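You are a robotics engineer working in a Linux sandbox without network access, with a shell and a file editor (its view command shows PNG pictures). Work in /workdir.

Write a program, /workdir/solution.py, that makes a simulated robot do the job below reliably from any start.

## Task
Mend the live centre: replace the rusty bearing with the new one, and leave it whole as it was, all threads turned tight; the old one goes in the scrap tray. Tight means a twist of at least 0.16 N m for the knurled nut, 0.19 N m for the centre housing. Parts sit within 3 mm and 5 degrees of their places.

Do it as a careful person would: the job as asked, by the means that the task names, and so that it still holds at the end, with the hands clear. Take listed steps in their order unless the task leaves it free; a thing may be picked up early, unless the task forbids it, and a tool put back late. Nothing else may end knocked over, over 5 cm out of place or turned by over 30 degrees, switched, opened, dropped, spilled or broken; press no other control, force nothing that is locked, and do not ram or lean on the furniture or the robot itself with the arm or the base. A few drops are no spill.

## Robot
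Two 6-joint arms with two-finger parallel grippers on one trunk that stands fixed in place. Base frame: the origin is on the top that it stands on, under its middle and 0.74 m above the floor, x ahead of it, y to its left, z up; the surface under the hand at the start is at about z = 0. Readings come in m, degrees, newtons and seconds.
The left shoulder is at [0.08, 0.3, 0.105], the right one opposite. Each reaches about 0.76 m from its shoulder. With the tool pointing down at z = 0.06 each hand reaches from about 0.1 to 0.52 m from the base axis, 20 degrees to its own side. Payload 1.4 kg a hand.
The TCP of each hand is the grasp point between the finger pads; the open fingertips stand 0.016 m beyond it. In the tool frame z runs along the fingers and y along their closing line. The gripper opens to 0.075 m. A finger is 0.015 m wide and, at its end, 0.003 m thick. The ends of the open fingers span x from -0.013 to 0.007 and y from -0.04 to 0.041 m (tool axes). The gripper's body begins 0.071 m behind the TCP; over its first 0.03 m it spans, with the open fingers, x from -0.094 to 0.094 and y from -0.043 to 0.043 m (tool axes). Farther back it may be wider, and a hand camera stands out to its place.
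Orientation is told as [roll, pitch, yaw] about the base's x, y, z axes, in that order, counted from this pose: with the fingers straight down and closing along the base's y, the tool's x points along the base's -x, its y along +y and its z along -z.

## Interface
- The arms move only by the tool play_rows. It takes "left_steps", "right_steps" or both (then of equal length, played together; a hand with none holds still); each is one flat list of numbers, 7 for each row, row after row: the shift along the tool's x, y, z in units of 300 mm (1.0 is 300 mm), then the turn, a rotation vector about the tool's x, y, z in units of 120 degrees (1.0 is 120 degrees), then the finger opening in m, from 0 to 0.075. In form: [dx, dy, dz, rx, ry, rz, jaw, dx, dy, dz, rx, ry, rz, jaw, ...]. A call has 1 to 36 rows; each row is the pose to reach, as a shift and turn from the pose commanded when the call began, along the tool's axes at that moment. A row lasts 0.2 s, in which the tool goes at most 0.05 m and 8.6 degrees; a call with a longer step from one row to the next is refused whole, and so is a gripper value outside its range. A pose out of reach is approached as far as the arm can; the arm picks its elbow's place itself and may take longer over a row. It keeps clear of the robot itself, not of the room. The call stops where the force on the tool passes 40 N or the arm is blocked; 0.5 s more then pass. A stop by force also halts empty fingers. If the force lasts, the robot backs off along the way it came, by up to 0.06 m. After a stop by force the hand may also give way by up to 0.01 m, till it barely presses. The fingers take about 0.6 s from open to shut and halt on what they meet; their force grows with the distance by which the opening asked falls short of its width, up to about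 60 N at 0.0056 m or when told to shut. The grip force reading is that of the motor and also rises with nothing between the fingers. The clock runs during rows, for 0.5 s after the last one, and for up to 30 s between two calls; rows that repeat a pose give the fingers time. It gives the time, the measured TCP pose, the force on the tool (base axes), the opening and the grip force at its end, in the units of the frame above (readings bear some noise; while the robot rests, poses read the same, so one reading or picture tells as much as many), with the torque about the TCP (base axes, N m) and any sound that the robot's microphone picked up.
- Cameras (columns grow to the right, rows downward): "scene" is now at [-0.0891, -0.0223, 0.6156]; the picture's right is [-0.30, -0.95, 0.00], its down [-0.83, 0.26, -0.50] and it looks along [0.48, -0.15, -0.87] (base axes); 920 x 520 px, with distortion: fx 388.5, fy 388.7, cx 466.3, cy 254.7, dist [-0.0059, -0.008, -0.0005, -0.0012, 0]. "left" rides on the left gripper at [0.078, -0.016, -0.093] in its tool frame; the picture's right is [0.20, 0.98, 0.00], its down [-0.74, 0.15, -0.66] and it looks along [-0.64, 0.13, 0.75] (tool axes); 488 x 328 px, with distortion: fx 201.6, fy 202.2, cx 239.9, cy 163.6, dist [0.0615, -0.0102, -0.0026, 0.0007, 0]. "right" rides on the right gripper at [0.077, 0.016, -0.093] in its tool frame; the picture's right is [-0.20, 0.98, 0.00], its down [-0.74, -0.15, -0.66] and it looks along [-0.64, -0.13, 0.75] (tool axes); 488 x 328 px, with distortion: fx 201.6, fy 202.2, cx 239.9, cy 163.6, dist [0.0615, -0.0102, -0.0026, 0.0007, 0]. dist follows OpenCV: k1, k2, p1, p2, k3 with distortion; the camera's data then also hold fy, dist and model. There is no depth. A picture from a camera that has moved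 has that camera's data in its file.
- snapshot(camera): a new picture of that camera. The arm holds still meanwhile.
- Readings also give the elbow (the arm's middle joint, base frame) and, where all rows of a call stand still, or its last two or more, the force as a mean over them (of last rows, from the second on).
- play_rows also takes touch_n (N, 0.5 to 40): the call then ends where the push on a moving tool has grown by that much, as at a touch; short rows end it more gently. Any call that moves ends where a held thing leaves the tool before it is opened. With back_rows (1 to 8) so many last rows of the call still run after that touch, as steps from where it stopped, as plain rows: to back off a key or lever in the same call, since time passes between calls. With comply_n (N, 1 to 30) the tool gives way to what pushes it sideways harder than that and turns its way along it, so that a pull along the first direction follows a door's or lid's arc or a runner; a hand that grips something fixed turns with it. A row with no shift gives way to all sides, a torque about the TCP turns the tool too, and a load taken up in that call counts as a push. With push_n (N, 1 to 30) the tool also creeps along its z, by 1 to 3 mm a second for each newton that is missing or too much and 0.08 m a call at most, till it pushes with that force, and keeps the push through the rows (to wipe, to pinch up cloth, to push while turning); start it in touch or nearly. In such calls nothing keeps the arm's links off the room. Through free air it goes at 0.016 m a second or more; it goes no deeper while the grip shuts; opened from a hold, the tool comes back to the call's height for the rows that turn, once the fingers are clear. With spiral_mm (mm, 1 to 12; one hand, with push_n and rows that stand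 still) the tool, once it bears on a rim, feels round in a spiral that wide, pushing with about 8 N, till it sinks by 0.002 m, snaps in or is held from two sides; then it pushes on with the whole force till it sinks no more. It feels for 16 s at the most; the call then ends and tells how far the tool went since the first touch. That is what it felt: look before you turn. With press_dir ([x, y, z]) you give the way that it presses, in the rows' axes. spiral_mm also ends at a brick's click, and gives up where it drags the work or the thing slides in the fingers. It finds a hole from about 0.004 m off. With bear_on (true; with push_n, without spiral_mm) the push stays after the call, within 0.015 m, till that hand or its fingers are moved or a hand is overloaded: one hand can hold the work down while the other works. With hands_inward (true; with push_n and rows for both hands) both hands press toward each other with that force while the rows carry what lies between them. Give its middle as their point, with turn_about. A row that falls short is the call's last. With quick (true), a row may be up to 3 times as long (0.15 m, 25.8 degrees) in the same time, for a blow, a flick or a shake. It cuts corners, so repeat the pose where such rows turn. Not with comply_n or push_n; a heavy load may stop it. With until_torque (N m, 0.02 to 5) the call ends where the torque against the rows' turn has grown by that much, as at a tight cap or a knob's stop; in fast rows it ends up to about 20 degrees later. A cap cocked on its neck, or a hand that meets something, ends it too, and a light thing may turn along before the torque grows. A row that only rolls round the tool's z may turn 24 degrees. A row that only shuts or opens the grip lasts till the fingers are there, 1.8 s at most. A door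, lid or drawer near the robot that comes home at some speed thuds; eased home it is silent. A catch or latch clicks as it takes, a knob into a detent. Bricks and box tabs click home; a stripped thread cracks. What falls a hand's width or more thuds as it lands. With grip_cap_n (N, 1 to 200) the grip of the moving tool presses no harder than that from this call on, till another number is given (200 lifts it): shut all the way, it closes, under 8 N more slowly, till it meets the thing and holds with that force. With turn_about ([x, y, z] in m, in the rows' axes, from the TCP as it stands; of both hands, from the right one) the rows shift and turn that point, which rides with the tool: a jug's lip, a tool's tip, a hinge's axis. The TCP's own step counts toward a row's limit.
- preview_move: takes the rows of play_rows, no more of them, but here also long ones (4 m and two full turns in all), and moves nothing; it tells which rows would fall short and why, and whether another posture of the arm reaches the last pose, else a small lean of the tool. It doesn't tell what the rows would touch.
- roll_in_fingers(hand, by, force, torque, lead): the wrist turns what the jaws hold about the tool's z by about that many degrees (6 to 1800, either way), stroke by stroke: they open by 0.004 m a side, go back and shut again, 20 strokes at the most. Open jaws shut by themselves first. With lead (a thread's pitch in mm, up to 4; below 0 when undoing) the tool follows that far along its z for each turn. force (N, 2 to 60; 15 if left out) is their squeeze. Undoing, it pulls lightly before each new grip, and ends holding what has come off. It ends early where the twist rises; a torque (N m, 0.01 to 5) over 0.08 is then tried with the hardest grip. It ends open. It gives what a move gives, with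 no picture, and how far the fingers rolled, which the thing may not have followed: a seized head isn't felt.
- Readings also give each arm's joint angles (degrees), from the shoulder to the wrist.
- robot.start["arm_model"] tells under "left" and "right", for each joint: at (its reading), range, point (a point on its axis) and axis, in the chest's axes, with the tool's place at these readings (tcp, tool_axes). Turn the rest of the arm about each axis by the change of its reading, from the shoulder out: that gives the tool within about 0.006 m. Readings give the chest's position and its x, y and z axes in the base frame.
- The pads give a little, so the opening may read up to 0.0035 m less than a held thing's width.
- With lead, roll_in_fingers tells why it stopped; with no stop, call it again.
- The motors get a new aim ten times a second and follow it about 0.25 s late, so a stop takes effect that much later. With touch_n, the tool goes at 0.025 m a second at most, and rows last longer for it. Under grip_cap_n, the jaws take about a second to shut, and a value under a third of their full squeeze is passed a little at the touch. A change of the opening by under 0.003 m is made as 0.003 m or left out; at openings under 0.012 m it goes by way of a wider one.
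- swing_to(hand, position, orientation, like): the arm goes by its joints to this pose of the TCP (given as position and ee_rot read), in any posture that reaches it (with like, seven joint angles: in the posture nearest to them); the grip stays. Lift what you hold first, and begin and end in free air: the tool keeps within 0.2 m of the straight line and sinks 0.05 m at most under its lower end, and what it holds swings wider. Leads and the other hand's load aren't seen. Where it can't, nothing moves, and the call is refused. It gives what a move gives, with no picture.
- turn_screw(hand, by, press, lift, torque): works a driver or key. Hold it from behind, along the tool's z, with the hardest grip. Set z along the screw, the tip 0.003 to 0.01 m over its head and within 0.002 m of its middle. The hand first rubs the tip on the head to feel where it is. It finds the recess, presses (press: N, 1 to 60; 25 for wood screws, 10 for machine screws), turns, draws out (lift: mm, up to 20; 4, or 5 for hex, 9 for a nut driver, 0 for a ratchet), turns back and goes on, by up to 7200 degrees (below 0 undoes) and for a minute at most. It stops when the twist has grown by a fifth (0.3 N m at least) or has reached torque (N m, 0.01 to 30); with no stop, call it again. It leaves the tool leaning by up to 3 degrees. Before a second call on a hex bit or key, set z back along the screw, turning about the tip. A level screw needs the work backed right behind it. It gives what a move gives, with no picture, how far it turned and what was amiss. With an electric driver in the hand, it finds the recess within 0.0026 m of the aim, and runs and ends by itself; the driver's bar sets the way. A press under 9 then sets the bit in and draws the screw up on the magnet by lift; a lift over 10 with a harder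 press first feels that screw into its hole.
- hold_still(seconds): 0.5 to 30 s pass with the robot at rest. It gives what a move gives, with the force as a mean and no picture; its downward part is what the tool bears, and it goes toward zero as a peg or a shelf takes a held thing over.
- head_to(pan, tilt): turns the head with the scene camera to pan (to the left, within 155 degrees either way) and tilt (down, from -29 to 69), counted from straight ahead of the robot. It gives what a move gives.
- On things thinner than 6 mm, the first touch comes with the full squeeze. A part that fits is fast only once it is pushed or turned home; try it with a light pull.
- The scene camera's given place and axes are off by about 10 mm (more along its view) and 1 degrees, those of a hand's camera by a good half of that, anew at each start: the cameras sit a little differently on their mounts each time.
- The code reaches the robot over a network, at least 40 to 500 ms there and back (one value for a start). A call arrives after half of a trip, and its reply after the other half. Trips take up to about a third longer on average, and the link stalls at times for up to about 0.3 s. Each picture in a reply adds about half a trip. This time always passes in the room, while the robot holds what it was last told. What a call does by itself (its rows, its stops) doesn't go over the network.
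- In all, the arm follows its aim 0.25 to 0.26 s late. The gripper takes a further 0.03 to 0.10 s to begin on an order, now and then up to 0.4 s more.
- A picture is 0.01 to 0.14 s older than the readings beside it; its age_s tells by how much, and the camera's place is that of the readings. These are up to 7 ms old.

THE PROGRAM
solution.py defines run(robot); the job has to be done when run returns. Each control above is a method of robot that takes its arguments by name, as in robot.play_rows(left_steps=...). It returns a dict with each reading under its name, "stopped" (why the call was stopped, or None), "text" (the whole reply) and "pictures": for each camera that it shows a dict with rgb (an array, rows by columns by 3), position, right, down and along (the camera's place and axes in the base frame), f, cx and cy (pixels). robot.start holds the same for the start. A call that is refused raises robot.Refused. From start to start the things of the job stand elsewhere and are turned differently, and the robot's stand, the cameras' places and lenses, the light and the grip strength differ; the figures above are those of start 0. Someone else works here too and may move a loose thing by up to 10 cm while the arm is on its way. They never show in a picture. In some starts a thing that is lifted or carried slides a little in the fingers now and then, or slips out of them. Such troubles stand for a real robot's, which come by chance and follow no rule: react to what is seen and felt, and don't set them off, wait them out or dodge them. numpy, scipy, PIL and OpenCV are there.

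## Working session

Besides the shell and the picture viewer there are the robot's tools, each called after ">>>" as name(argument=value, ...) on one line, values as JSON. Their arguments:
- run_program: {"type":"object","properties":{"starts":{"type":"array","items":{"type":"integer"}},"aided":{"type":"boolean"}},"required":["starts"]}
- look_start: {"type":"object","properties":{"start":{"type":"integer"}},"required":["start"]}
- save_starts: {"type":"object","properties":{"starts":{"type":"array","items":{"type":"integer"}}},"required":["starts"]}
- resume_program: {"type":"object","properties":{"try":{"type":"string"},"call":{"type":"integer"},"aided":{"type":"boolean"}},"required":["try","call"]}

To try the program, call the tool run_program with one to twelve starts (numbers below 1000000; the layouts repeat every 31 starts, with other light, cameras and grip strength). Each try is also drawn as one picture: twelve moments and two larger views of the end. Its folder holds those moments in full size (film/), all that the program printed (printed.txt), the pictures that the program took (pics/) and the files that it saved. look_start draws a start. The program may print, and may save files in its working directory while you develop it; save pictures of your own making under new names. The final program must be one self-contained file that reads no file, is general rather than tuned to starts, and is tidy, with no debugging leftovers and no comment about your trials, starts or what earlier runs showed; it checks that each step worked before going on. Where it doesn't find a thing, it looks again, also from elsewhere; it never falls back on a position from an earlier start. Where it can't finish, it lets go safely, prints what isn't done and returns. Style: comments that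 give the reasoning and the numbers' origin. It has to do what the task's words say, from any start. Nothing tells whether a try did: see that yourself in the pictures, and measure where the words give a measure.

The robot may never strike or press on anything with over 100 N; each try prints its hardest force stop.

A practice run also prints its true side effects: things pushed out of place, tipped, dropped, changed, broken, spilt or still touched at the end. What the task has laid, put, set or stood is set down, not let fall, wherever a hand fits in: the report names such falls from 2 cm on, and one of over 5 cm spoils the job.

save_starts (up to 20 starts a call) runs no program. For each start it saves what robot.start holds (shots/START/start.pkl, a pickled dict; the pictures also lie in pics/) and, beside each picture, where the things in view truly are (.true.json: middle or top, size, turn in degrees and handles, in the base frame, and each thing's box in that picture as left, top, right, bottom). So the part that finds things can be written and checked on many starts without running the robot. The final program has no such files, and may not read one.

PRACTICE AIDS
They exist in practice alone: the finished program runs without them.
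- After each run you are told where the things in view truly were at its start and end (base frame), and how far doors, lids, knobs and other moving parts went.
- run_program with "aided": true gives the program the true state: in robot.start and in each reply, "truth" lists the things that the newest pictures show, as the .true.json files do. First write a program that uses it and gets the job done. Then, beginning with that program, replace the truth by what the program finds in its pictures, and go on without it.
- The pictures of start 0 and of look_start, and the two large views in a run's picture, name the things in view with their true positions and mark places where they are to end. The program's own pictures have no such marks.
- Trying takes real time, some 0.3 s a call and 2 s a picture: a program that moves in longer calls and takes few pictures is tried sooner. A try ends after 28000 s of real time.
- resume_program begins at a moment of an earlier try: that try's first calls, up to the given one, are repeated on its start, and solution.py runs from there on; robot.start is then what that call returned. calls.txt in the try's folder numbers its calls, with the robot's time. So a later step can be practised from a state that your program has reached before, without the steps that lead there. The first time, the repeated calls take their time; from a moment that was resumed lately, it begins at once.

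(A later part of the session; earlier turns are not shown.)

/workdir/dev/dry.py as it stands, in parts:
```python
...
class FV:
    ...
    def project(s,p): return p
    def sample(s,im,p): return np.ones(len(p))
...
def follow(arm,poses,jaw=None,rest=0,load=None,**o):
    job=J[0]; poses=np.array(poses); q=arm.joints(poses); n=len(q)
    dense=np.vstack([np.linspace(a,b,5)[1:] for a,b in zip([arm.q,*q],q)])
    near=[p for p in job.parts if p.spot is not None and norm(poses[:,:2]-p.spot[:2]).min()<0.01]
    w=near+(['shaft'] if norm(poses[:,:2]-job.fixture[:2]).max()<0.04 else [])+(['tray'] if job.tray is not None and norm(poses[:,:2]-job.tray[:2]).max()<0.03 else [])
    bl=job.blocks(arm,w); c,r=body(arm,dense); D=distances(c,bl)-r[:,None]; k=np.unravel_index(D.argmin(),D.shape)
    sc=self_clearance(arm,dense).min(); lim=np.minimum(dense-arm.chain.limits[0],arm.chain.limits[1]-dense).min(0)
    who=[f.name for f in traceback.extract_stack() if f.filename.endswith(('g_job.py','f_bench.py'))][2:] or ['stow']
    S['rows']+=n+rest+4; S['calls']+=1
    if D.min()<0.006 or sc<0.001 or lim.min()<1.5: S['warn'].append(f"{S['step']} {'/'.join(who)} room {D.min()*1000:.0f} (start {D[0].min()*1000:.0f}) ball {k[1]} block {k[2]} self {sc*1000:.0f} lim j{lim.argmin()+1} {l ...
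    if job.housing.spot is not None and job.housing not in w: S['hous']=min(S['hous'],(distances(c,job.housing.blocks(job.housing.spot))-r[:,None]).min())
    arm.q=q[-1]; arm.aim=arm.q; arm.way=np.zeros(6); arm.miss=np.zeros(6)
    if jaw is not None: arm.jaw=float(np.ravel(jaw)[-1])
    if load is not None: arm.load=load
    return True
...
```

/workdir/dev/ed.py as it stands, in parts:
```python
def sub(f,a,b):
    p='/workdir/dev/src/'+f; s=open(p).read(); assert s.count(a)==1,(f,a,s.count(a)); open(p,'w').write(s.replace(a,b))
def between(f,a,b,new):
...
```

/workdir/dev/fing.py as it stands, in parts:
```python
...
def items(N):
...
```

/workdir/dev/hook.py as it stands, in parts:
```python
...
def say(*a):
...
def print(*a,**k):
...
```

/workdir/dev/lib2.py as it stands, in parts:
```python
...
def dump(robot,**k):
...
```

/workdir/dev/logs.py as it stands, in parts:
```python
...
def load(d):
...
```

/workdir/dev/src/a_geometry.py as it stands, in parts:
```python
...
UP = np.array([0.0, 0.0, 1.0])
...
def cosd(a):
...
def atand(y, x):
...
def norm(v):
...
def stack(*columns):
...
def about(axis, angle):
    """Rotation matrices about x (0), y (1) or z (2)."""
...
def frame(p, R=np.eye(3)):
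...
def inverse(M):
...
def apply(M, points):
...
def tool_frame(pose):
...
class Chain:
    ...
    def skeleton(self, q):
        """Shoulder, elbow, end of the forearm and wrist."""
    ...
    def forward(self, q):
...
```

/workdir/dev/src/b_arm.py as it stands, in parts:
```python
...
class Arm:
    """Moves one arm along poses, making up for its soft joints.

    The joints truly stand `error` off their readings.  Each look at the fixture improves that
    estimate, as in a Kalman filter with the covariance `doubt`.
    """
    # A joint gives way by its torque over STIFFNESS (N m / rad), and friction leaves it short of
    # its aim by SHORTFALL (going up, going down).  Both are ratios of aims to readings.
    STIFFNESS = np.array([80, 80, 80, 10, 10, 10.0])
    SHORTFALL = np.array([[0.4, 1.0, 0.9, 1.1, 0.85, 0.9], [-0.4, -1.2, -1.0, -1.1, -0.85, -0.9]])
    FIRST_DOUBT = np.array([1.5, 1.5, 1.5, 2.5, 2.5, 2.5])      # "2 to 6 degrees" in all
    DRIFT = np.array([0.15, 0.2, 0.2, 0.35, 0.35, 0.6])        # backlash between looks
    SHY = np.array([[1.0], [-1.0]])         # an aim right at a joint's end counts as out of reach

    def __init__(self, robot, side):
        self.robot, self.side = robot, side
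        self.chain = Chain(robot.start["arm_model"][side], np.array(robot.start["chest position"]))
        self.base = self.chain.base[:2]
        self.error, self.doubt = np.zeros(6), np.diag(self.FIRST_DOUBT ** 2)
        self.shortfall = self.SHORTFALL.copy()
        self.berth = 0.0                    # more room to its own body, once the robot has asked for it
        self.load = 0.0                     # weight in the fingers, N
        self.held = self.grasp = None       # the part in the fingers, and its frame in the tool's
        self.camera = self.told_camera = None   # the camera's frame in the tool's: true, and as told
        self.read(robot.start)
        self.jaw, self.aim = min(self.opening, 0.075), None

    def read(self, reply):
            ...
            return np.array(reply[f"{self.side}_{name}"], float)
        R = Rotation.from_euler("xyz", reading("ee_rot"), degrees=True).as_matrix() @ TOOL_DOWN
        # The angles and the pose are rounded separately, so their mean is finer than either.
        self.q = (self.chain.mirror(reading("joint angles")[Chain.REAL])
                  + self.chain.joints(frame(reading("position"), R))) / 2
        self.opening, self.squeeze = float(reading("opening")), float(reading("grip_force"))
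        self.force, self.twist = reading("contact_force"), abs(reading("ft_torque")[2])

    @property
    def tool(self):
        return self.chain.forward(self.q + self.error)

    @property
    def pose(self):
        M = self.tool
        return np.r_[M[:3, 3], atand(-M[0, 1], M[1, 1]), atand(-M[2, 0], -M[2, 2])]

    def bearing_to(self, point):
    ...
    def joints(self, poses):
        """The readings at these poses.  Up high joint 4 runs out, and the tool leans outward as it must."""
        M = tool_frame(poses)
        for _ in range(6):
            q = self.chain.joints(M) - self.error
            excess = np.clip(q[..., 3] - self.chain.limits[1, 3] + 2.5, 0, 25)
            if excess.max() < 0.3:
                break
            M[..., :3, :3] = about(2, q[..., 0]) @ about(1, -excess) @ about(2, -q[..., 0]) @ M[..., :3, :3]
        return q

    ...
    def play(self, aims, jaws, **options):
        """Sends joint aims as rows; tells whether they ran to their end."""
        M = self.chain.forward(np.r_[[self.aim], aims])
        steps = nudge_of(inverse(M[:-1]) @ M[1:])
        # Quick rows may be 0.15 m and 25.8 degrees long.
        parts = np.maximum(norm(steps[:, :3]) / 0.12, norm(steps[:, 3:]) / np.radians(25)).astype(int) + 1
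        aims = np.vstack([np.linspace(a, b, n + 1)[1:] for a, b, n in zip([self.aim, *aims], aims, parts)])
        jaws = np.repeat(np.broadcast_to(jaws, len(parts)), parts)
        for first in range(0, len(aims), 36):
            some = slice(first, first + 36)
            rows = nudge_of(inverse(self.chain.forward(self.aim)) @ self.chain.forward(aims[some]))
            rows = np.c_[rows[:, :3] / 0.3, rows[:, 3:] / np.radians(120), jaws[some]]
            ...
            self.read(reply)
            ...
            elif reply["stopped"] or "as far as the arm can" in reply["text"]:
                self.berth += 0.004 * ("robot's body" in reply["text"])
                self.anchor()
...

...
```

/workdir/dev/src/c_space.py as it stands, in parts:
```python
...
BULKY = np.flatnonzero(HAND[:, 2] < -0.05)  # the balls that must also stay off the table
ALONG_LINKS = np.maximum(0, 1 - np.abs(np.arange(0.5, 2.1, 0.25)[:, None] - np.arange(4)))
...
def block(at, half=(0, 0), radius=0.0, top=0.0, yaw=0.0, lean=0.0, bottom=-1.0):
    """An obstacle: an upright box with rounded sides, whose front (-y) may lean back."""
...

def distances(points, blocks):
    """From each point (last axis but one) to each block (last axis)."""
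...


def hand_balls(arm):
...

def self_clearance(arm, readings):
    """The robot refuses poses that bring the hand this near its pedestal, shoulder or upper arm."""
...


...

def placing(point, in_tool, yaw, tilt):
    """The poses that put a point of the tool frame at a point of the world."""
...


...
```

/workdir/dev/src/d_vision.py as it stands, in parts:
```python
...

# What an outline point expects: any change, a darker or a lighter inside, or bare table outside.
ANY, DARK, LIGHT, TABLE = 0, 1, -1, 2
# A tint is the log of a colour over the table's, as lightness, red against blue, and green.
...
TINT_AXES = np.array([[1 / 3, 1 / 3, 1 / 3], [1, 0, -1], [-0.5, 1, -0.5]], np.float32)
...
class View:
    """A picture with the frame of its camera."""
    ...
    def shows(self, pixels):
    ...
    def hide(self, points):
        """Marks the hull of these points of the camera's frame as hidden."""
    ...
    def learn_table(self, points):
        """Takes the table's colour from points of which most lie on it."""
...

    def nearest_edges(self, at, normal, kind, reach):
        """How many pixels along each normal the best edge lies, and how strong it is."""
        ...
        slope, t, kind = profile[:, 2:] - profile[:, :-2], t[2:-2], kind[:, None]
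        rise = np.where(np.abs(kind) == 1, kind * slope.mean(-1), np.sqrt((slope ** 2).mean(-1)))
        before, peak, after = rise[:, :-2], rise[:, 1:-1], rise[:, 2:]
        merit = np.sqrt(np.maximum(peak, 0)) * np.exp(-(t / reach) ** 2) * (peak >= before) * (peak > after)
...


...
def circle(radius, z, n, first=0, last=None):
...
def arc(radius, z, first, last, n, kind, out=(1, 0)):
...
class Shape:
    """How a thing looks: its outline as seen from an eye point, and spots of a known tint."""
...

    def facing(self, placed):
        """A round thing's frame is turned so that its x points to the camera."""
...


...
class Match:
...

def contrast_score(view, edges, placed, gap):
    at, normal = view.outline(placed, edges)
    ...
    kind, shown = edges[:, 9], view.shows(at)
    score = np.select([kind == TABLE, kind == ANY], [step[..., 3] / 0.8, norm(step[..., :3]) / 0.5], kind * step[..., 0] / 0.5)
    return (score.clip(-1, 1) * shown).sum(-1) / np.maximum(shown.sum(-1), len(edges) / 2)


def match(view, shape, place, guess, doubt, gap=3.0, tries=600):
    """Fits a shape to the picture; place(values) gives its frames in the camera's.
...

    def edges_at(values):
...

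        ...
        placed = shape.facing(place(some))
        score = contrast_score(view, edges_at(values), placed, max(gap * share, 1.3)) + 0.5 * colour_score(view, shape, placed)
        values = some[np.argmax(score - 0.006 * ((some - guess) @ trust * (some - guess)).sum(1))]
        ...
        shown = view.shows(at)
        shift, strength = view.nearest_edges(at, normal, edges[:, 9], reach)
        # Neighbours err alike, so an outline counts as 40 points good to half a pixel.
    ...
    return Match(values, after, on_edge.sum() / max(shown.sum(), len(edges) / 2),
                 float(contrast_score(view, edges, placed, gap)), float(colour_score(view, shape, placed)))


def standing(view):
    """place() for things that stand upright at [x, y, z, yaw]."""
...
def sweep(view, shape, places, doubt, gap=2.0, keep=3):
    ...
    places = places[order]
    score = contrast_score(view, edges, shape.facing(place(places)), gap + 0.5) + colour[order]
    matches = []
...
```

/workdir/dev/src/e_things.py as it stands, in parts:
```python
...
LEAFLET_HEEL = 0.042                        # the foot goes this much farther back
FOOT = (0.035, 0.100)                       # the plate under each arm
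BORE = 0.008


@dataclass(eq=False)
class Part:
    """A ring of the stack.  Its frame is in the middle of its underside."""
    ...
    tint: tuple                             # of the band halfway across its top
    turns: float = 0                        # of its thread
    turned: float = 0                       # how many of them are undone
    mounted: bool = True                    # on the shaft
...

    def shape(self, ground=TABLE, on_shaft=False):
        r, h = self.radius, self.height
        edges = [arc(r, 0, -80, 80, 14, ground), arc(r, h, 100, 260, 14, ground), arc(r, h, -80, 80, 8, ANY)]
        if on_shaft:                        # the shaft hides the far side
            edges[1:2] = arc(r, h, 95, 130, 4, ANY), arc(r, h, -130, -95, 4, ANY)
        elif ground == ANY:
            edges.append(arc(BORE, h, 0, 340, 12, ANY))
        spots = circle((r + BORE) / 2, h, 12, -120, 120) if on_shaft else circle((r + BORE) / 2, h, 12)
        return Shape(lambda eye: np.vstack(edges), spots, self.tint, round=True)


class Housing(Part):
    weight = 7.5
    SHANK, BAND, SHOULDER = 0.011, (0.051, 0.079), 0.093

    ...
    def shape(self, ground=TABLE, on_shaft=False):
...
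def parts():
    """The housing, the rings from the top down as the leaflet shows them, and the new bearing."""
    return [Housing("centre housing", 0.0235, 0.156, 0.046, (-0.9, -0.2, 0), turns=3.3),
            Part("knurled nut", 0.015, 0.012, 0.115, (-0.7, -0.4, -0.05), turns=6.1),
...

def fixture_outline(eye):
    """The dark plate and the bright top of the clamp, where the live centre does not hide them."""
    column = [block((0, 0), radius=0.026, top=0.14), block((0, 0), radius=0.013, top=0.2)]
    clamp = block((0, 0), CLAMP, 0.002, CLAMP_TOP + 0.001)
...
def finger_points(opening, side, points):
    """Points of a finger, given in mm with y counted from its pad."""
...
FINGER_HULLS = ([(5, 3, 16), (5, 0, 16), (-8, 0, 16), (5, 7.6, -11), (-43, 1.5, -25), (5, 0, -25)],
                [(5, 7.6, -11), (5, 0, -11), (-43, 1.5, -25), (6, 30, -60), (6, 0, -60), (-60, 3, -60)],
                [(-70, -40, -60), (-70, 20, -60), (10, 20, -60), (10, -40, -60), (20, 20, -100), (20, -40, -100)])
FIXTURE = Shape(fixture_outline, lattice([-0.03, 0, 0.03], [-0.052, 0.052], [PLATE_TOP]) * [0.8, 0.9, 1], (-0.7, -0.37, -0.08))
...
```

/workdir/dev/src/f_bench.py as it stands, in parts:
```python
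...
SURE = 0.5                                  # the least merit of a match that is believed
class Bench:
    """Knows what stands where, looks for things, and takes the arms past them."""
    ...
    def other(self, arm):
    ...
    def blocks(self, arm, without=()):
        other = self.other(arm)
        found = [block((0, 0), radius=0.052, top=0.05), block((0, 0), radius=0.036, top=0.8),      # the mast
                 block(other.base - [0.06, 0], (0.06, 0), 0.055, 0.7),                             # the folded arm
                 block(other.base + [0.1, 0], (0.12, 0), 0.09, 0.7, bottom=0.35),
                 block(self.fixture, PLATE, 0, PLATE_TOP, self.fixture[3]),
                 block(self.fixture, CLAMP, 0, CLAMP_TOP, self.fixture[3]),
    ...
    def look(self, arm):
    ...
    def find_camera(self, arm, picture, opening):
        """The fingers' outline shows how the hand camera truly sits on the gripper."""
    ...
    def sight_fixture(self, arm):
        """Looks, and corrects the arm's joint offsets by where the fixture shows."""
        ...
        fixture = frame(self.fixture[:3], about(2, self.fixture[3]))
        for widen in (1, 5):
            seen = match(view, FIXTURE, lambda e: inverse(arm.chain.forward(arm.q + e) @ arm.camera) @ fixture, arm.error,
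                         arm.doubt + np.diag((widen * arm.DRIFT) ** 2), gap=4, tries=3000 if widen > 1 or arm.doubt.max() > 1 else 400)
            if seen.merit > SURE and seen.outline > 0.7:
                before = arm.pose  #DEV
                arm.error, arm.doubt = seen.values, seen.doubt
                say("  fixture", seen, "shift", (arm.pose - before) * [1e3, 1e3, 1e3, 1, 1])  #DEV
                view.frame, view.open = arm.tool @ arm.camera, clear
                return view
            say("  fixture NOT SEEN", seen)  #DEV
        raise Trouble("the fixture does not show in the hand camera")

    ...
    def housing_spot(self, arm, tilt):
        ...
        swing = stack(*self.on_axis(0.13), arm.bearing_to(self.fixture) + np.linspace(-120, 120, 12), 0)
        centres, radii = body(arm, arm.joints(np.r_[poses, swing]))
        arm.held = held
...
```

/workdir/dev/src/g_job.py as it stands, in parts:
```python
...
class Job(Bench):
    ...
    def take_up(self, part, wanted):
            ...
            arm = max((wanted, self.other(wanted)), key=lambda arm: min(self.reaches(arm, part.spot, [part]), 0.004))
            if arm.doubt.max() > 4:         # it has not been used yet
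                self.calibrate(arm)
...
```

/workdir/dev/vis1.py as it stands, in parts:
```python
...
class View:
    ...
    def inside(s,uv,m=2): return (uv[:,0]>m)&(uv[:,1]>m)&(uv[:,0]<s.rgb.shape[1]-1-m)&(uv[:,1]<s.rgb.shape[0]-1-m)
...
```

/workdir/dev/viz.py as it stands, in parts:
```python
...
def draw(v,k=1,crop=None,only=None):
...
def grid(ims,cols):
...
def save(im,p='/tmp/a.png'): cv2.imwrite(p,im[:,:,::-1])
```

```bash
cd /workdir; cat dev/ed.py; cat > /tmp/w/e1.py <<'EOF'
import sys; sys.path.insert(0,'/workdir/dev')
from ed import *
between('b_arm.py','    The joints truly stand `error`','    # A joint gives way','''    The tool truly is where it would be with `error` added to the model: six joint offsets, a shift
    of the base and two tilts of it.  Each look at the fixture improves that estimate, as in a
    Kalman filter with the mean `steady` and the covariance `doubt`.
    """
''')
between('b_arm.py','    FIRST_DOUBT = ','    SHY =','''    # The usual error and its spread: "2 to 6 degrees" in all, most of it in the light wrist.
    USUAL = np.array([0, 0.4, 0.4, 0, -0.6, 0, 0, 0, 0, -0.2, -0.8])
    SPREAD = np.array([0.6, 0.7, 0.7, 2.6, 1.4, 3.2, 0.03, 0.03, 0.03, 0.35, 0.35])
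    BACKLASH = np.array([0.2, 0.2, 0.2, 0.35, 0.35, 0.6, 0.0003, 0.0003, 0.0003, 0.02, 0.02])    # from look to look
''')
sub('b_arm.py','''        self.error, self.doubt = np.zeros(6), np.diag(self.FIRST_DOUBT ** 2)
''','''        self.error, self.steady, self.doubt, self.calibrated = self.USUAL, self.USUAL, np.diag(self.SPREAD ** 2), False
        self.trust_middle()
''')
between('b_arm.py','''    @property
    def tool(self):''','''    @property
    def pose''','''    def footing(self, error):
        foot = frame(np.r_[self.base, 0])
        return foot @ frame(error[..., 6:9], about(0, error[..., 9]) @ about(1, error[..., 10])) @ inverse(foot)

    def placed(self, readings, error):
        """The tool's true frames at these readings."""
        return self.footing(error) @ self.chain.forward(readings + error[..., :6])

    def trust_middle(self):
        """In the middle of its reach the hand is only "some millimetres" off, so the errors cancel there."""
        middle = np.r_[self.base + [0.34, 0], 0.12, 0, 0]
        steps = np.r_[np.zeros((1, 11)), np.diag(0.01 * self.SPREAD)]
        off = self.placed(self.chain.joints(tool_frame(middle)), self.steady + steps)[:, :3, 3] - middle[:3]
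        slopes = (off[1:] - off[0]).T / (0.01 * self.SPREAD)
        gain = self.doubt @ slopes.T @ np.linalg.inv(slopes @ self.doubt @ slopes.T + 0.003 ** 2 * np.eye(3))
        self.error = self.steady = self.steady + gain @ ([-0.001, 0, 0.002] - off[0])
        self.doubt = self.doubt - gain @ slopes @ self.doubt

    def learn(self, error, before, after):
        """Takes in the error that a look gave, with its covariances before and after the look."""
        gain = self.doubt @ np.linalg.inv(before)
        self.steady, self.doubt = self.steady + gain @ (error - self.steady), self.doubt - gain @ (before - after) @ gain.T
        self.error, self.calibrated = error, True

    @property
    def tool(self):
        return self.placed(self.q, self.error)

''')
sub('b_arm.py','''        M = tool_frame(poses)
        for _ in range(6):
            q = self.chain.joints(M) - self.error
''','''        M = inverse(self.footing(self.error)) @ tool_frame(poses)
        for _ in range(6):
            q = self.chain.joints(M) - self.error[:6]
''')
sub('b_arm.py','''self.berth += 0.004 * ("robot's body" in reply["text"])''','''self.berth += 0.005 * ("would meet" in reply["text"])''')
between('c_space.py','def self_clearance','def placing','''def self_clearance(arm, q):
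    """The hand's room to the robot's feet and mast, and to its own pedestal, shoulder and upper arm."""
    chain, balls = arm.chain, hand_balls(arm)[:-1]      # the camera's thin rod does not count
    hand, bones = apply(chain.forward(q), balls[:, :3]), chain.skeleton(q)
    hand_off, upper = hand - bones[..., :1, :], bones[..., 1:2, :] - bones[..., :1, :]
    along = np.clip((hand_off * upper).sum(-1, keepdims=True) / chain.links[0] ** 2, 0, 1)
    fixed = [block(arm.base * [1, side], FOOT, 0, FOOT_TOP) for side in (-1, 1)] + [block(arm.base, radius=0.066, top=0.07), *MAST]
    nearest = np.minimum.reduce([distances(hand, fixed).min(-1), norm(hand_off) - 0.051, norm(hand_off - along * upper) - 0.032])
    return (nearest - balls[:, 3]).min(-1) - arm.berth


def body(arm, q):
    """The centres and radii of the balls that cover the arm and what it holds."""
    balls = hand_balls(arm)
    if arm.held:
        balls = np.vstack([balls, np.c_[apply(arm.grasp, arm.held.balls[:, :3]), arm.held.balls[:, 3]]])
    bones = arm.chain.skeleton(q)
    # The motor of joint 5 stands out from the wrist, square to the last link.
    motor = bones[..., 3, :] + 0.85 * np.cross(bones[..., 3, :] - bones[..., 2, :], about(2, q[..., 0])[..., 1])
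    centres = np.concatenate([apply(arm.chain.forward(q), balls[:, :3]), ALONG_LINKS @ bones, motor[..., None, :]], -2)
    return centres, np.r_[balls[:, 3], [0.04] * (len(ALONG_LINKS) + 1)]


def clearance(arm, poses, blocks, give=90):
    """The least room round the arm at each pose; -1 if out of reach or leaning by `give` to reach."""
    readings = arm.joints(poses)
    tool = arm.placed(readings, arm.error)
    q = arm.chain.joints(tool)
    centres, radii = body(arm, q)
    room = (distances(centres, blocks).min(-1) - radii).min(-1)
    over_table = (centres[..., 2] - radii)[..., BULKY].min(-1)
    able = ((readings > arm.chain.limits[0] + 1.8) & (readings < arm.chain.limits[1] - 1.8)).all(-1)
    able &= readings[..., 2] > arm.chain.crook + 15     # a straight elbow cannot place the hand
    able &= (tool * tool_frame(poses))[..., :3, 2].sum(-1) > cosd(give)
    # The robot refuses by its readings, but bumps where it truly is.
    return np.where(able, np.minimum.reduce([room, over_table, self_clearance(arm, readings), self_clearance(arm, q)]), -1)


''')
sub('c_space.py','''def distances(points''','''# The robot's fixed parts, as far as preview_move keeps off them.  A foot blocks up to its pedestal's top.
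MAST = [block((0, 0), radius=0.052, top=0.05), block((0, 0), radius=0.036, top=0.8)]
FOOT, FOOT_TOP = (0.035, 0.100), 0.058


def distances(points''')
sub('e_things.py','''FOOT = (0.035, 0.100)                       # the plate under each arm
''','')
sub('f_bench.py','''        found = [block((0, 0), radius=0.052, top=0.05), block((0, 0), radius=0.036, top=0.8),      # the mast
                 block(other.base - [0.06, 0], (0.06, 0), 0.055, 0.7),                             # the folded arm
                 block(other.base + [0.1, 0], (0.12, 0), 0.09, 0.7, bottom=0.35),
''','''        found = [*MAST, *(block(a.base, FOOT, 0, FOOT_TOP) for a in self.arms),
                 block(other.base - [0.06, 0], (0.06, 0), 0.065 + arm.berth, 0.7),                 # the folded arm
                 block(other.base + [0.1, 0], (0.12, 0), 0.09, 0.7, bottom=0.35),
''')
between('f_bench.py','''        for widen in (1, 5):''','''            say("  fixture NOT''','''        for widen in (1, 5):
            doubt = arm.doubt + np.diag((widen * arm.BACKLASH) ** 2)
            seen = match(view, FIXTURE, lambda e: inverse(arm.placed(arm.q, e) @ arm.camera) @ fixture, arm.steady, doubt,
                         gap=4, tries=500 if arm.calibrated and widen == 1 else 3000)
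            if seen.merit > SURE and seen.outline > 0.7:
                before = arm.pose  #DEV
                arm.learn(seen.values, doubt, seen.doubt)
                say("  fixture", str(seen)[:26], arm.error * ([1] * 6 + [1e3] * 3 + [1, 1]), "shift", (arm.pose - before) * [1e3, 1e3, 1e3, 1, 1])  #DEV
                view.frame, view.open = arm.tool @ arm.camera, clear
                return view
''')
sub('f_bench.py','body(arm, arm.joints(np.r_[poses, swing]))','body(arm, arm.chain.joints(tool_frame(np.r_[poses, swing])))')
sub('g_job.py','if arm.doubt.max() > 4:         # it has not been used yet','if not arm.calibrated:')
EOF
python3 /tmp/w/e1.py && cat > dev/mkset.py <<'EOF'
"""Replays the filter over logged runs; saves hand views with truth: mkset.py out.pkl dirs..."""
import sys,builtins,pickle,re; sys.path[:0]=['/workdir/dev','/workdir/dev/src']
from logs import load
builtins.say=lambda *a:None; builtins.keep_view=lambda *a:None; builtins.tint_of=lambda *a:''; builtins.check_held=lambda a:None
from g_job import *
np.set_printoptions(precision=1,suppress=True,linewidth=200)
OUT=[]
for d in sys.argv[2:]:
    L=load(d); s=int(d.split('start')[1].rstrip('/'))
    class R: start=L[0][2]
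    b=Bench(R)
    for a in b.arms: b.find_camera(a,R.start['pictures'][a.side],a.opening)
    m=re.findall(r'fixture \[.*?\] \[(.*?)\] \n',open(d+'/out.txt').read())[1]; b.fixture=np.array(eval(m))*[1,1,0,1]; fx=b.fixture[:3]
    b.free=np.vstack([fx+circle(r,0,60) for r in (0.1,0.13,0.17,0.22,0.3)]); b.free=b.free[(b.free[:,0]>0.03)&(b.free[:,0]<0.3)]
    errs=[]; n=0; seen={}
    for k,(name,kw,r) in enumerate(L[1:],1):
        if 'refused' in r: continue
        if name=='snapshot' and kw['camera']!='scene':
            arm=b.arms[kw['camera']=='right']
            class RR:
                def snapshot(camera): return r
            b.robot=RR; v=b.look(arm); at=norm(arm.pose[:2]-fx[:2])<0.03 or not arm.calibrated
            if at:
                try: v=b.sight_fixture(arm)
                except Trouble: print('  not seen',k)
            T={t['name']:t for t in r.get('truth') or [] if 'centre' in t}
            if arm.squeeze>10:
                for t in T.values():
                    if norm(np.array(t['centre'])-arm.pose[:3])<0.03: errs.append(apply(inverse(arm.tool),np.array([t['centre']]))[0]*1000)
            if n<(60 if s not in (1,3) else 36): OUT.append(dict(run=d,k=k,side=arm.side,png=cv2.imencode('.png',r['pictures'][arm.side]['rgb'])[1],pic={a:c for a,c in r['pictures'][arm.side].items() if a!='rgb'},frame=v.frame,tool=arm.tool,camera=arm.camera,opening=arm.opening,squeeze=arm.squeeze,truth=T,fixture=b.fixture,at=at,free=b.free))
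            n+=1
        elif 'left_position' in r:
            for a in b.arms: a.read(r)
    print(d,n,arm.steady*([1]*6+[1e3]*3+[1,1]),'held in tool: y',np.array(errs)[:,1],'x',np.array(errs)[:,0])
pickle.dump(OUT,open(sys.argv[1],'wb'))
EOF
python3 dev/mkset.py /tmp/w/set1.pkl runs/023_start18 runs/024_start*
```

```text
def sub(f,a,b):
    p='/workdir/dev/src/'+f; s=open(p).read(); assert s.count(a)==1,(f,a,s.count(a)); open(p,'w').write(s.replace(a,b))
def between(f,a,b,new):
    p='/workdir/dev/src/'+f; s=open(p).read(); assert s.count(a)==1,(f,a,s.count(a)); i=s.index(a); j=s.index(b,i) if b else len(s); open(p,'w').write(s[:i]+new+s[j:])
runs/023_start18 22 [-0.2  0.5  0.3  4.1 -1.7 -3.5 20.6 -3.2 -0.2 -0.1 -0.7] held in tool: y [-3.2  1.8 -0.1  2.9 -2.8 -1.   1.   0.4] x [-1.   0.3 -1.2  2.7 -0.4  2.2  5.7  4.4]
runs/024_start0 12 [ -0.    0.4  -0.3  -3.7   0.4   3.6 -14.3  -4.6   1.9  -0.2  -0.9] held in tool: y [ 1.  -0.  -1.4] x [-2.4  4.3  0.2]
runs/024_start1 101 [-0.2  1.   0.2  2.4 -0.9 -0.  12.4  2.2  1.9  0.1 -0.7] held in tool: y [ 1.  -0.4 -1.1 -0.3  1.4 -1.4 -1. ] x [-1.2 -1.5 -3.  -0.2 -1.1  3.4  0.3]
runs/024_start12 58 [-0.1  0.6 -0.3 -2.  -2.7 -2.  -7.3 -7.3  1.9 -0.1 -0.6] held in tool: y [-0.7  1.7 -1.5 -2.8 -3.2 -0.7  2.9] x [-0.8  3.1 -3.2 -1.4  0.7  3.7  8.4]
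runs/024_start14 18 [-0.1  0.6  0.3  1.3  0.3 -3.9  8.9  7.5  1.2 -0.2 -0.7] held in tool: y [-0.7  1.3 -2.8  0.7  1.7  1.2] x [0.5 0.5 5.8 2.2 1.1 3.2]
runs/024_start17 61 [ 0.1  0.6  0.2  2.6 -0.9  3.5 13.5 -9.3 -0.5 -0.3 -0.9] held in tool: y [-0.9  1.7 -2.4  3.8 -1.2 -2.   5.1  3.5] x [-2.8 -1.7  4.4  3.3 -2.8  1.5  7.9  7.7]
runs/024_start19 37 [ 0.2  0.6  0.4 -0.5  0.7 -0.5  0.3  0.2  3.7 -0.2 -0.7] held in tool: y [-0.2  1.8 -0.4 -0.   2.2  0.4  1.6 -0.6] x [-1.7 -0.1 -3.2 -0.7  1.5  0.2 -0.   3. ]
runs/024_start22 76 [-0.3  1.   0.1 -0.7 -1.7  3.5 -0.5 -1.7  2.4  0.1 -0.8] held in tool: y [ 2.   1.3 -2.2  1.1 -2.5 -0.2 -1.1] x [-0.3 -0.6  3.   0.5  3.4  1.6 -1.3]
runs/024_start27 35 [ 0.   0.3  0.2  1.7 -1.8 -4.1 11.8 -5.4  1.4  0.  -0.6] held in tool: y [-0.3  4.2 -1.7  3.9  1.4  1.8  0.8] x [-1.   4.3  2.4 -1.3 -2.3 -0.6 10.8]
runs/024_start3 99 [ 0.1  0.5  0.2 -2.6 -0.1 -4.  -9.8  2.8  5.8 -0.1 -0.7] held in tool: y [-0.5 -0.9 -3.1 -0.1 -0.3  1.2  2.4] x [-0.6  0.8  0.3 -2.2 -0.4  1.3 -0.9]
runs/024_start30 23 [ -0.3   0.4  -0.1  -4.   -1.6   1.  -16.1  -2.2   2.1  -0.2  -0.7] held in tool: y [ 1.9 -1.   2.   0.4 -1.8  0.3  0.7  0.6 -1. ] x [-0.4 -3.1 -1.4  0.8  0.8 -0.7 -2.3  0.9  0.9]
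runs/024_start5 37 [ 0.2  0.5 -0.   0.4 -0.2  1.4  3.3 -4.1  1.9 -0.  -0.6] held in tool: y [-1.4  0.4 -1.2 -1.3 -0.1 -0.6  0.5] x [-1.8  2.2 -3.5 -0.3 -2.2  2.5  6. ]
runs/024_start9 35 [-0.2  0.7  0.1  1.3 -0.9  2.4  8.3 -5.2  2.7 -0.1 -0.5] held in tool: y [-2.5  2.9  1.5  2.3 -0.6  0.4  0.8] x [-0.6  1.2 -1.5  0.1 -0.3  5.2  5.8]
```

```bash
cd /workdir; cat > dev/dset.py <<'EOF'
import sys,builtins,pickle; sys.path[:0]=['/workdir/dev','/workdir/dev/src']
builtins.say=lambda *a:None; builtins.keep_view=lambda *a:None; builtins.tint_of=lambda *a:''; builtins.check_held=lambda a:None
from g_job import *
import viz
np.set_printoptions(precision=2,suppress=True,linewidth=200)
NAMES={'knurled nut':'knurled nut','green seal':'green seal','red bearing':'red bearing','black distance ring':'distance ring','thrust race':'thrust race','brass sleeve':'brass spacer','rusty bearing':'rusty bearing','new bearing':'new bearing','centre housing':'centre housing'}
PARTS={p.name:p for p in parts()}
def view_of(s):
    v=View({**s['pic'],'rgb':cv2.imdecode(s['png'],-1)}); v.frame=s['frame']
    for side in (-1,1):
        for hull in FINGER_HULLS: v.hide(apply(inverse(s['camera']),finger_points(s['opening'],side,hull)))
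    f=s['free']; v.learn_table(f[norm(f[:,:2]-v.frame[:2,3]).argsort()[:300]]); return v
def cases(S):
    for s in S:
        top=max([t['centre'][2] for t in s['truth'].values() if norm(np.array(t['centre'][:2])-s['fixture'][:2])<0.004 and not(s['squeeze']>10 and norm(np.array(t['centre'])-s['tool'][:3,3])<0.06)] or [0])
        for n,t in s['truth'].items():
            if n not in NAMES: continue
            c=np.array(t['centre']); p=PARTS[NAMES[n]]; foot=c-p.height/2*UP; d=norm(c-s['tool'][:3,3])
            if s['squeeze']>10 and d<(0.06 if 'housing' in n else 0.03): kind='held'
            elif norm(c[:2]-s['fixture'][:2])<0.004: kind='mounted' if c[2]==top and ('housing' in n or 'centre housing' not in s['truth'] or norm(np.array(s['truth']['centre housing']['centre'][:2])-c[:2])>0.01) else None
            else: kind='loose' if foot[2]<0.003 else None
            if kind: yield s,p,foot,kind,d
EOF
cat > /tmp/w/r1.py <<'EOF'
import sys; sys.path.insert(0,'/workdir/dev')
from dset import *
S=pickle.load(open('/tmp/w/set1.pkl','rb')); C=list(cases(S)); ims=[]
import collections; print(collections.Counter((p.name,k) for s,p,f,k,d in C))
for name in list(PARTS)[1:]:
    row=[]
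    for kind,n in (('mounted',2),('held',2),('loose',5)):
        c=[x for x in C if x[1].name==name and x[3]==kind]
        c=[x for x in c if (lambda px:(px>30).all() and px[0]<458 and px[1]<260)(View.project(type('V',(View,),{'__init__':lambda s:None})().__class__ and view_of(x[0]),x[2][None])[0])] if kind=='loose' and len(c)<0 else c
        c.sort(key=lambda x:x[4]); seen=set(); k=0
        for s,p,foot,_,d in c:
            if s['run'] in seen: continue
            v=view_of(s); px=v.project(foot[None])[0]
            if not v.shows(px[None])[0]: continue
            seen.add(s['run']); e=v.frame[:3,3]-foot; R=about(2,atand(e[1],e[0]))
            g=np.linspace(-0.026,0.026,130); P=foot+p.height*UP+stack(-g[:,None],g[None],0)@R.T
            row.append(v.sample(v.rgb,v.project(P.reshape(-1,3))).reshape(130,130,3).clip(0,255).astype(np.uint8)); k+=1
            if k==n: break
        row+=[np.zeros((130,130,3),np.uint8)]*(n-k)
    ims+=row
viz.save(viz.grid(ims,9))
EOF
python3 /tmp/w/r1.py
```

```text
Counter({('new bearing', 'loose'): 468, ('centre housing', 'loose'): 425, ('knurled nut', 'loose'): 293, ('green seal', 'loose'): 226, ('distance ring', 'loose'): 209, ('red bearing', 'loose'): 183, ('thrust race', 'loose'): 176, ('brass spacer', 'loose'): 166, ('centre housing', 'mounted'): 31, ('knurled nut', 'mounted'): 26, ('rusty bearing', 'mounted'): 26, ('thrust race', 'mounted'): 18, ('rusty bearing', 'loose'): 18, ('red bearing', 'mounted'): 17, ('distance ring', 'mounted'): 17, ('brass spacer', 'mounted'): 17, ('knurled nut', 'held'): 14, ('green seal', 'mounted'): 14, ('green seal', 'held'): 14, ('rusty bearing', 'held'): 14, ('centre housing', 'held'): 13, ('red bearing', 'held'): 13, ('distance ring', 'held'): 12, ('thrust race', 'held'): 12, ('brass spacer',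 'held'): 12})
```

View /tmp/a.png

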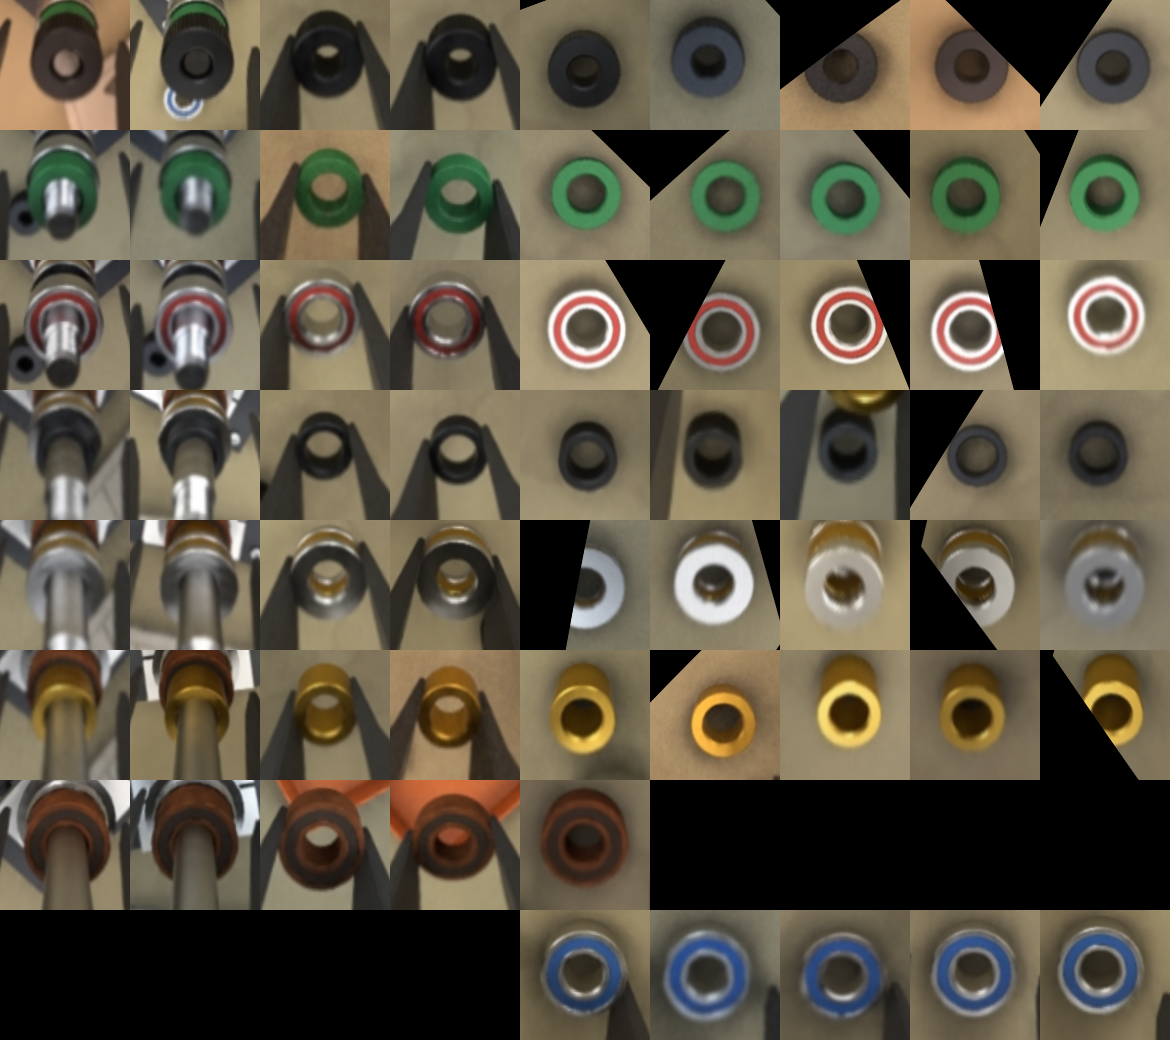

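```bash
cd /workdir; cat > /tmp/w/e2.py <<'EOF'
import sys; sys.path.insert(0,'/workdir/dev')
from ed import *
sub('d_vision.py','''# What an outline point expects: any change, a darker or a lighter inside, or bare table outside.
ANY, DARK, LIGHT, TABLE = 0, 1, -1, 2''','''# What an outline point expects: any change, a darker or a lighter inside, bare table outside,
# or the thing's own hue inside.
ANY, DARK, LIGHT, TABLE, HUE = 0, 1, -1, 2, 3''')
sub('d_vision.py','def nearest_edges(self, at, normal, kind, reach):','def nearest_edges(self, at, normal, kind, hue, reach):')
sub('d_vision.py','''        rise = np.where(np.abs(kind) == 1, kind * slope.mean(-1), np.sqrt((slope ** 2).mean(-1)))
''','''        rise = np.select([np.abs(kind) == 1, kind == HUE], [kind * slope.mean(-1), -slope @ (hue @ TINT_AXES)], np.sqrt((slope ** 2).mean(-1)))
''')
sub('d_vision.py','''    def facing(self, placed):''','''    @property
    def hue(self):
        return np.r_[0, self.tint[1:]] / max(norm(self.tint[1:]), 1e-6)

    def facing(self, placed):''')
sub('d_vision.py','def contrast_score(view, edges, placed, gap):','def contrast_score(view, shape, edges, placed, gap):')
sub('d_vision.py','''    score = np.select([kind == TABLE, kind == ANY], [step[..., 3] / 0.8, norm(step[..., :3]) / 0.5], kind * step[..., 0] / 0.5)
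''','''    score = np.select([kind == TABLE, kind == ANY, kind == HUE],
                      [step[..., 3] / 0.8, norm(step[..., :3]) / 0.5, -step[..., :3] @ shape.hue / (0.7 * norm(shape.tint[1:]) + 1e-6)],
                      kind * step[..., 0] / 0.5)
''')
sub('d_vision.py','score = contrast_score(view, edges_at(values)','score = contrast_score(view, shape, edges_at(values)')
sub('d_vision.py','edges[:, 9], reach)','edges[:, 9], shape.hue, reach)')
sub('d_vision.py','float(contrast_score(view, edges,','float(contrast_score(view, shape, edges,')
sub('d_vision.py','score = contrast_score(view, edges, shape.facing','score = contrast_score(view, shape, edges, shape.facing')
sub('e_things.py','''    turns: float = 0                        # of its thread
''','''    band: tuple = None                      # a polished ring mirrors the table but for this band of its top
    turns: float = 0                        # of its thread
''')
between('e_things.py','''    def shape(self, ground=TABLE, on_shaft=False):
        r, h = self.radius, self.height''','''

class Housing''','''    def shape(self, ground=TABLE, on_shaft=False):
        r, h = self.radius, self.height
        inner, outer = self.band or (BORE, r)
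        far = 115 if on_shaft else 170      # the shaft hides the far side
        if self.band:
            edges = [arc(outer, h, -far, far, 24, HUE), arc(inner, h, -far, far, 14, HUE, (-1, 0))]
        else:
            edges = [arc(r - BEVEL, BEVEL, -80, 80, 14, ground), arc(r - BEVEL, h - BEVEL, -80, 80, 8, ANY),
                     arc(r - BEVEL, h - BEVEL, 95, far, 7, ground), arc(r - BEVEL, h - BEVEL, -far, -95, 7, ground)]
        return Shape(lambda eye: np.vstack(edges), circle((inner + outer) / 2, h, 12, -far, far), self.tint, (0.7, 0.3, 0.15), round=True)
''')
sub('e_things.py','BORE = 0.008\n','BORE = 0.008\nBEVEL = 0.0003                              # a ring\'s rounded edges show so far inside its corners\n')
between('e_things.py','    return [Housing(','''

def fixture_outline''','''    return [Housing("centre housing", 0.0235, 0.156, 0.046, (-1.0, -0.1, -0.03), turns=3.3),
            Part("knurled nut", 0.015, 0.012, 0.115, (-0.8, -0.36, -0.09), turns=6.1),
            Part("green seal", 0.014, 0.008, 0.106, (-0.45, -0.47, 0.45)),
            Part("red bearing", 0.016, 0.009, 0.097, (-0.25, 0.38, -0.35), band=(0.0105, 0.0138)),
            Part("distance ring", 0.012, 0.008, 0.089, (-1.0, -0.3, -0.08)),
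            Part("thrust race", 0.016, 0.012, 0.077, (0.1, -0.3, -0.07), band=(0.008, 0.0157)),
            Part("brass spacer", 0.013, 0.014, 0.063, (-0.3, 0.8, 0.22)),
            Part("rusty bearing", 0.0175, 0.011, 0.052, (-0.85, 0.2, -0.1)),
            Part("new bearing", 0.0175, 0.011, 0.052, (-0.2, -0.85, -0.11), band=(0.0102, 0.0152), mounted=False)]
''')
EOF
python3 /tmp/w/e2.py; cat > /tmp/w/r2.py <<'EOF'
import sys; sys.path.insert(0,'/workdir/dev')
from dset import *
import collections
S=pickle.load(open(sys.argv[1],'rb')); R=collections.defaultdict(list); cnt=collections.Counter(); last=None; bad=[]
for s,p,foot,kind,d in cases(S):
    if p.name=='centre housing' or (kind=='loose' and (d>0.11 or cnt[p.name,s['run']]>=4)): continue
    if last is not s: v=view_of(s); last=s
    if not v.shows(v.project(foot+circle(p.radius,p.height,8))).all() and kind=='loose': continue
    cnt[p.name,s['run']]+=kind=='loose'; v.drawn=[]
    sh=p.shape(TABLE if kind=='loose' else ANY,kind=='mounted'); e=v.frame[:3,3]-foot; Rz=about(2,atand(e[1],e[0]))
    # free depth: tells the size bias
    m=match(v,sh,standing(v),[*foot,0],[.004,.004,.004,1] if kind!='mounted' else [.002,.002,.003,1],gap=2.5,tries=1000)
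    px=v.project(m.values[:3]+sh.spots@Rz.T); tint=np.median(v.sample(v.layers,px),0)[:3]
    R[p.name,kind].append(np.r_[(m.values[:3]-foot)@Rz*1000,m.outline,m.contrast,m.colour,tint])
    if m.merit<0.55: c=v.project(foot[None])[0]; bad.append(cv2.putText(np.ascontiguousarray(viz.draw(v,2,crop=(max(c[0]-45,0),max(c[1]-45,0),c[0]+45,c[1]+45))),f'{kind[0]} o{m.outline:.2f} c{m.contrast:.2f} t{m.colour:.2f}',(2,12),0,.4,(255,255,0)))
for k in sorted(R):
    a=np.array(R[k]); print(f'{k[0]:14s}{k[1]:8s}',len(a),'err',np.median(a[:,:3],0).round(1),'sd',a[:,:3].std(0).round(1),'q med',np.median(a[:,3:6],0),'min',a[:,3:6].min(0),'tint',a[:,6:].min(0),a[:,6:].max(0))
if bad: viz.save(viz.grid(bad[:42],7))
print(len(bad))
EOF
python3 /tmp/w/r2.py /tmp/w/set1.pkl
```

```text
brass spacer  held     12 err [-2.1 -0.2  0.9] sd [2.8 1.4 3.6] q med [0.88 0.95 0.44] min [0.67 0.88 0.  ] tint [-1.43  0.74  0.22] [3.62 1.26 0.35]
brass spacer  loose    16 err [0.8 1.4 1.6] sd [2.4 1.8 0.8] q med [0.99 0.97 0.64] min [0.83 0.87 0.29] tint [-0.12  0.4   0.17] [0.37 0.76 0.31]
brass spacer  mounted  17 err [0.2 0.2 1.4] sd [1.5 1.5 2.9] q med [0.92 0.99 0.72] min [0.11 0.26 0.  ] tint [-0.92  0.    0.  ] [0.   0.84 0.26]
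distance ring held     12 err [-0.4  1.   0.7] sd [2.1 2.  1.2] q med [0.85 0.9  0.8 ] min [0.81 0.88 0.46] tint [-1.63 -0.3  -0.08] [-1.06 -0.02 -0.  ]
distance ring loose    11 err [-1.5  0.1  1.7] sd [1.6 1.5 1.4] q med [0.94 0.97 0.76] min [0.89 0.94 0.72] tint [-0.86 -0.36 -0.09] [-0.44 -0.22 -0.06]
distance ring mounted  17 err [5.3 0.5 3.7] sd [2.4 1.  4.7] q med [0.56 0.89 0.96] min [0.35 0.81 0.61] tint [-1.21 -0.34 -0.08] [-0.2  -0.25 -0.06]
green seal    held     14 err [-0.3  1.   1.4] sd [2.1 1.4 0.5] q med [0.93 0.88 0.74] min [0.78 0.85 0.57] tint [-1.06 -0.49  0.37] [-0.76 -0.43  0.49]
green seal    loose    17 err [ 0.4 -0.2  2.4] sd [1.6 1.9 1.2] q med [1.   1.   0.89] min [0.86 0.87 0.55] tint [-0.29 -0.47  0.33] [ 0.07 -0.36  0.45]
green seal    mounted  14 err [3.1 0.5 4.1] sd [1.5 0.6 0.4] q med [0.75 0.93 0.89] min [0.58 0.88 0.8 ] tint [-0.76 -0.45  0.39] [-0.5  -0.42  0.44]
knurled nut   held     14 err [-1.9 -0.2 -1.9] sd [1.3 1.5 0.8] q med [0.83 0.92 0.79] min [0.8  0.9  0.38] tint [-1.81 -0.37 -0.09] [-0.99 -0.27 -0.07]
knurled nut   loose    19 err [-1.3  0.3 -1. ] sd [1.5 1.4 1.1] q med [0.86 0.98 0.94] min [0.78 0.92 0.83] tint [-0.9  -0.38 -0.09] [-0.38 -0.32 -0.08]
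knurled nut   mounted  26 err [-1.6  0.5 -0.9] sd [1.7 0.7 0.6] q med [0.83 0.95 0.93] min [0.58 0.9  0.72] tint [-1.33 -0.37 -0.09] [-0.89 -0.24 -0.07]
new bearing   loose    37 err [-2.3 -0.3 -2.3] sd [2.1 1.5 1. ] q med [0.75 1.   0.58] min [0.63 0.74 0.35] tint [-0.56 -1.27 -0.13] [-0.12 -0.7  -0.09]
red bearing   held     13 err [-2.2 -1.4 -1.7] sd [2.2 1.4 1.2] q med [1.   0.97 0.6 ] min [0.91 0.83 0.45] tint [-0.96  0.34 -0.44] [-0.46  0.63 -0.34]
red bearing   loose    2 err [-2.7  0.7 -5.1] sd [0.6 0.1 1.7] q med [0.99 0.99 0.8 ] min [0.97 0.97 0.76] tint [-0.17  0.29 -0.41] [-0.04  0.51 -0.31]
red bearing   mounted  17 err [-2.6  0.5 -3.1] sd [1.4 0.6 1.8] q med [1.   1.   0.63] min [0. 0. 0.] tint [-0.83 -0.13 -0.43] [0.  0.6 0. ]
rusty bearing held     14 err [-5.7 -0.2  1.3] sd [3.6 1.6 2.6] q med [0.86 0.86 0.03] min [0.65 0.84 0.  ] tint [-1.3  -0.71 -0.1 ] [3.78 0.24 0.05]
rusty bearing loose    4 err [ 1.2 -0.1  2. ] sd [0.5 0.1 0.6] q med [1.   0.97 0.94] min [0.97 0.96 0.93] tint [-0.96  0.08 -0.1 ] [-0.86  0.13 -0.09]
rusty bearing mounted  26 err [ 2.1 -0.   0.5] sd [1.7 1.9 5. ] q med [0.71 0.91 0.75] min [0. 0. 0.] tint [-1.25 -0.24 -0.11] [0.  0.2 0. ]
thrust race   held     12 err [ 2.6 -0.2  3. ] sd [1.8 1.5 1.5] q med [0.6  0.96 0.45] min [0.36 0.92 0.26] tint [-1.19 -0.29 -0.08] [-0.53 -0.19 -0.06]
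thrust race   mounted  18 err [1.4 0.  0.9] sd [1.4 1.  3.7] q med [0.46 0.57 0.65] min [0. 0. 0.] tint [-0.7  -0.31 -0.07] [0. 0. 0.]
54
```

View /tmp/a.png

```text
read_image /tmp/a.png failed: ret.returncode=1, ret.stderr=b'convert: the picture is 6405x3918 pixels; each side may be at most 4096\n'
```

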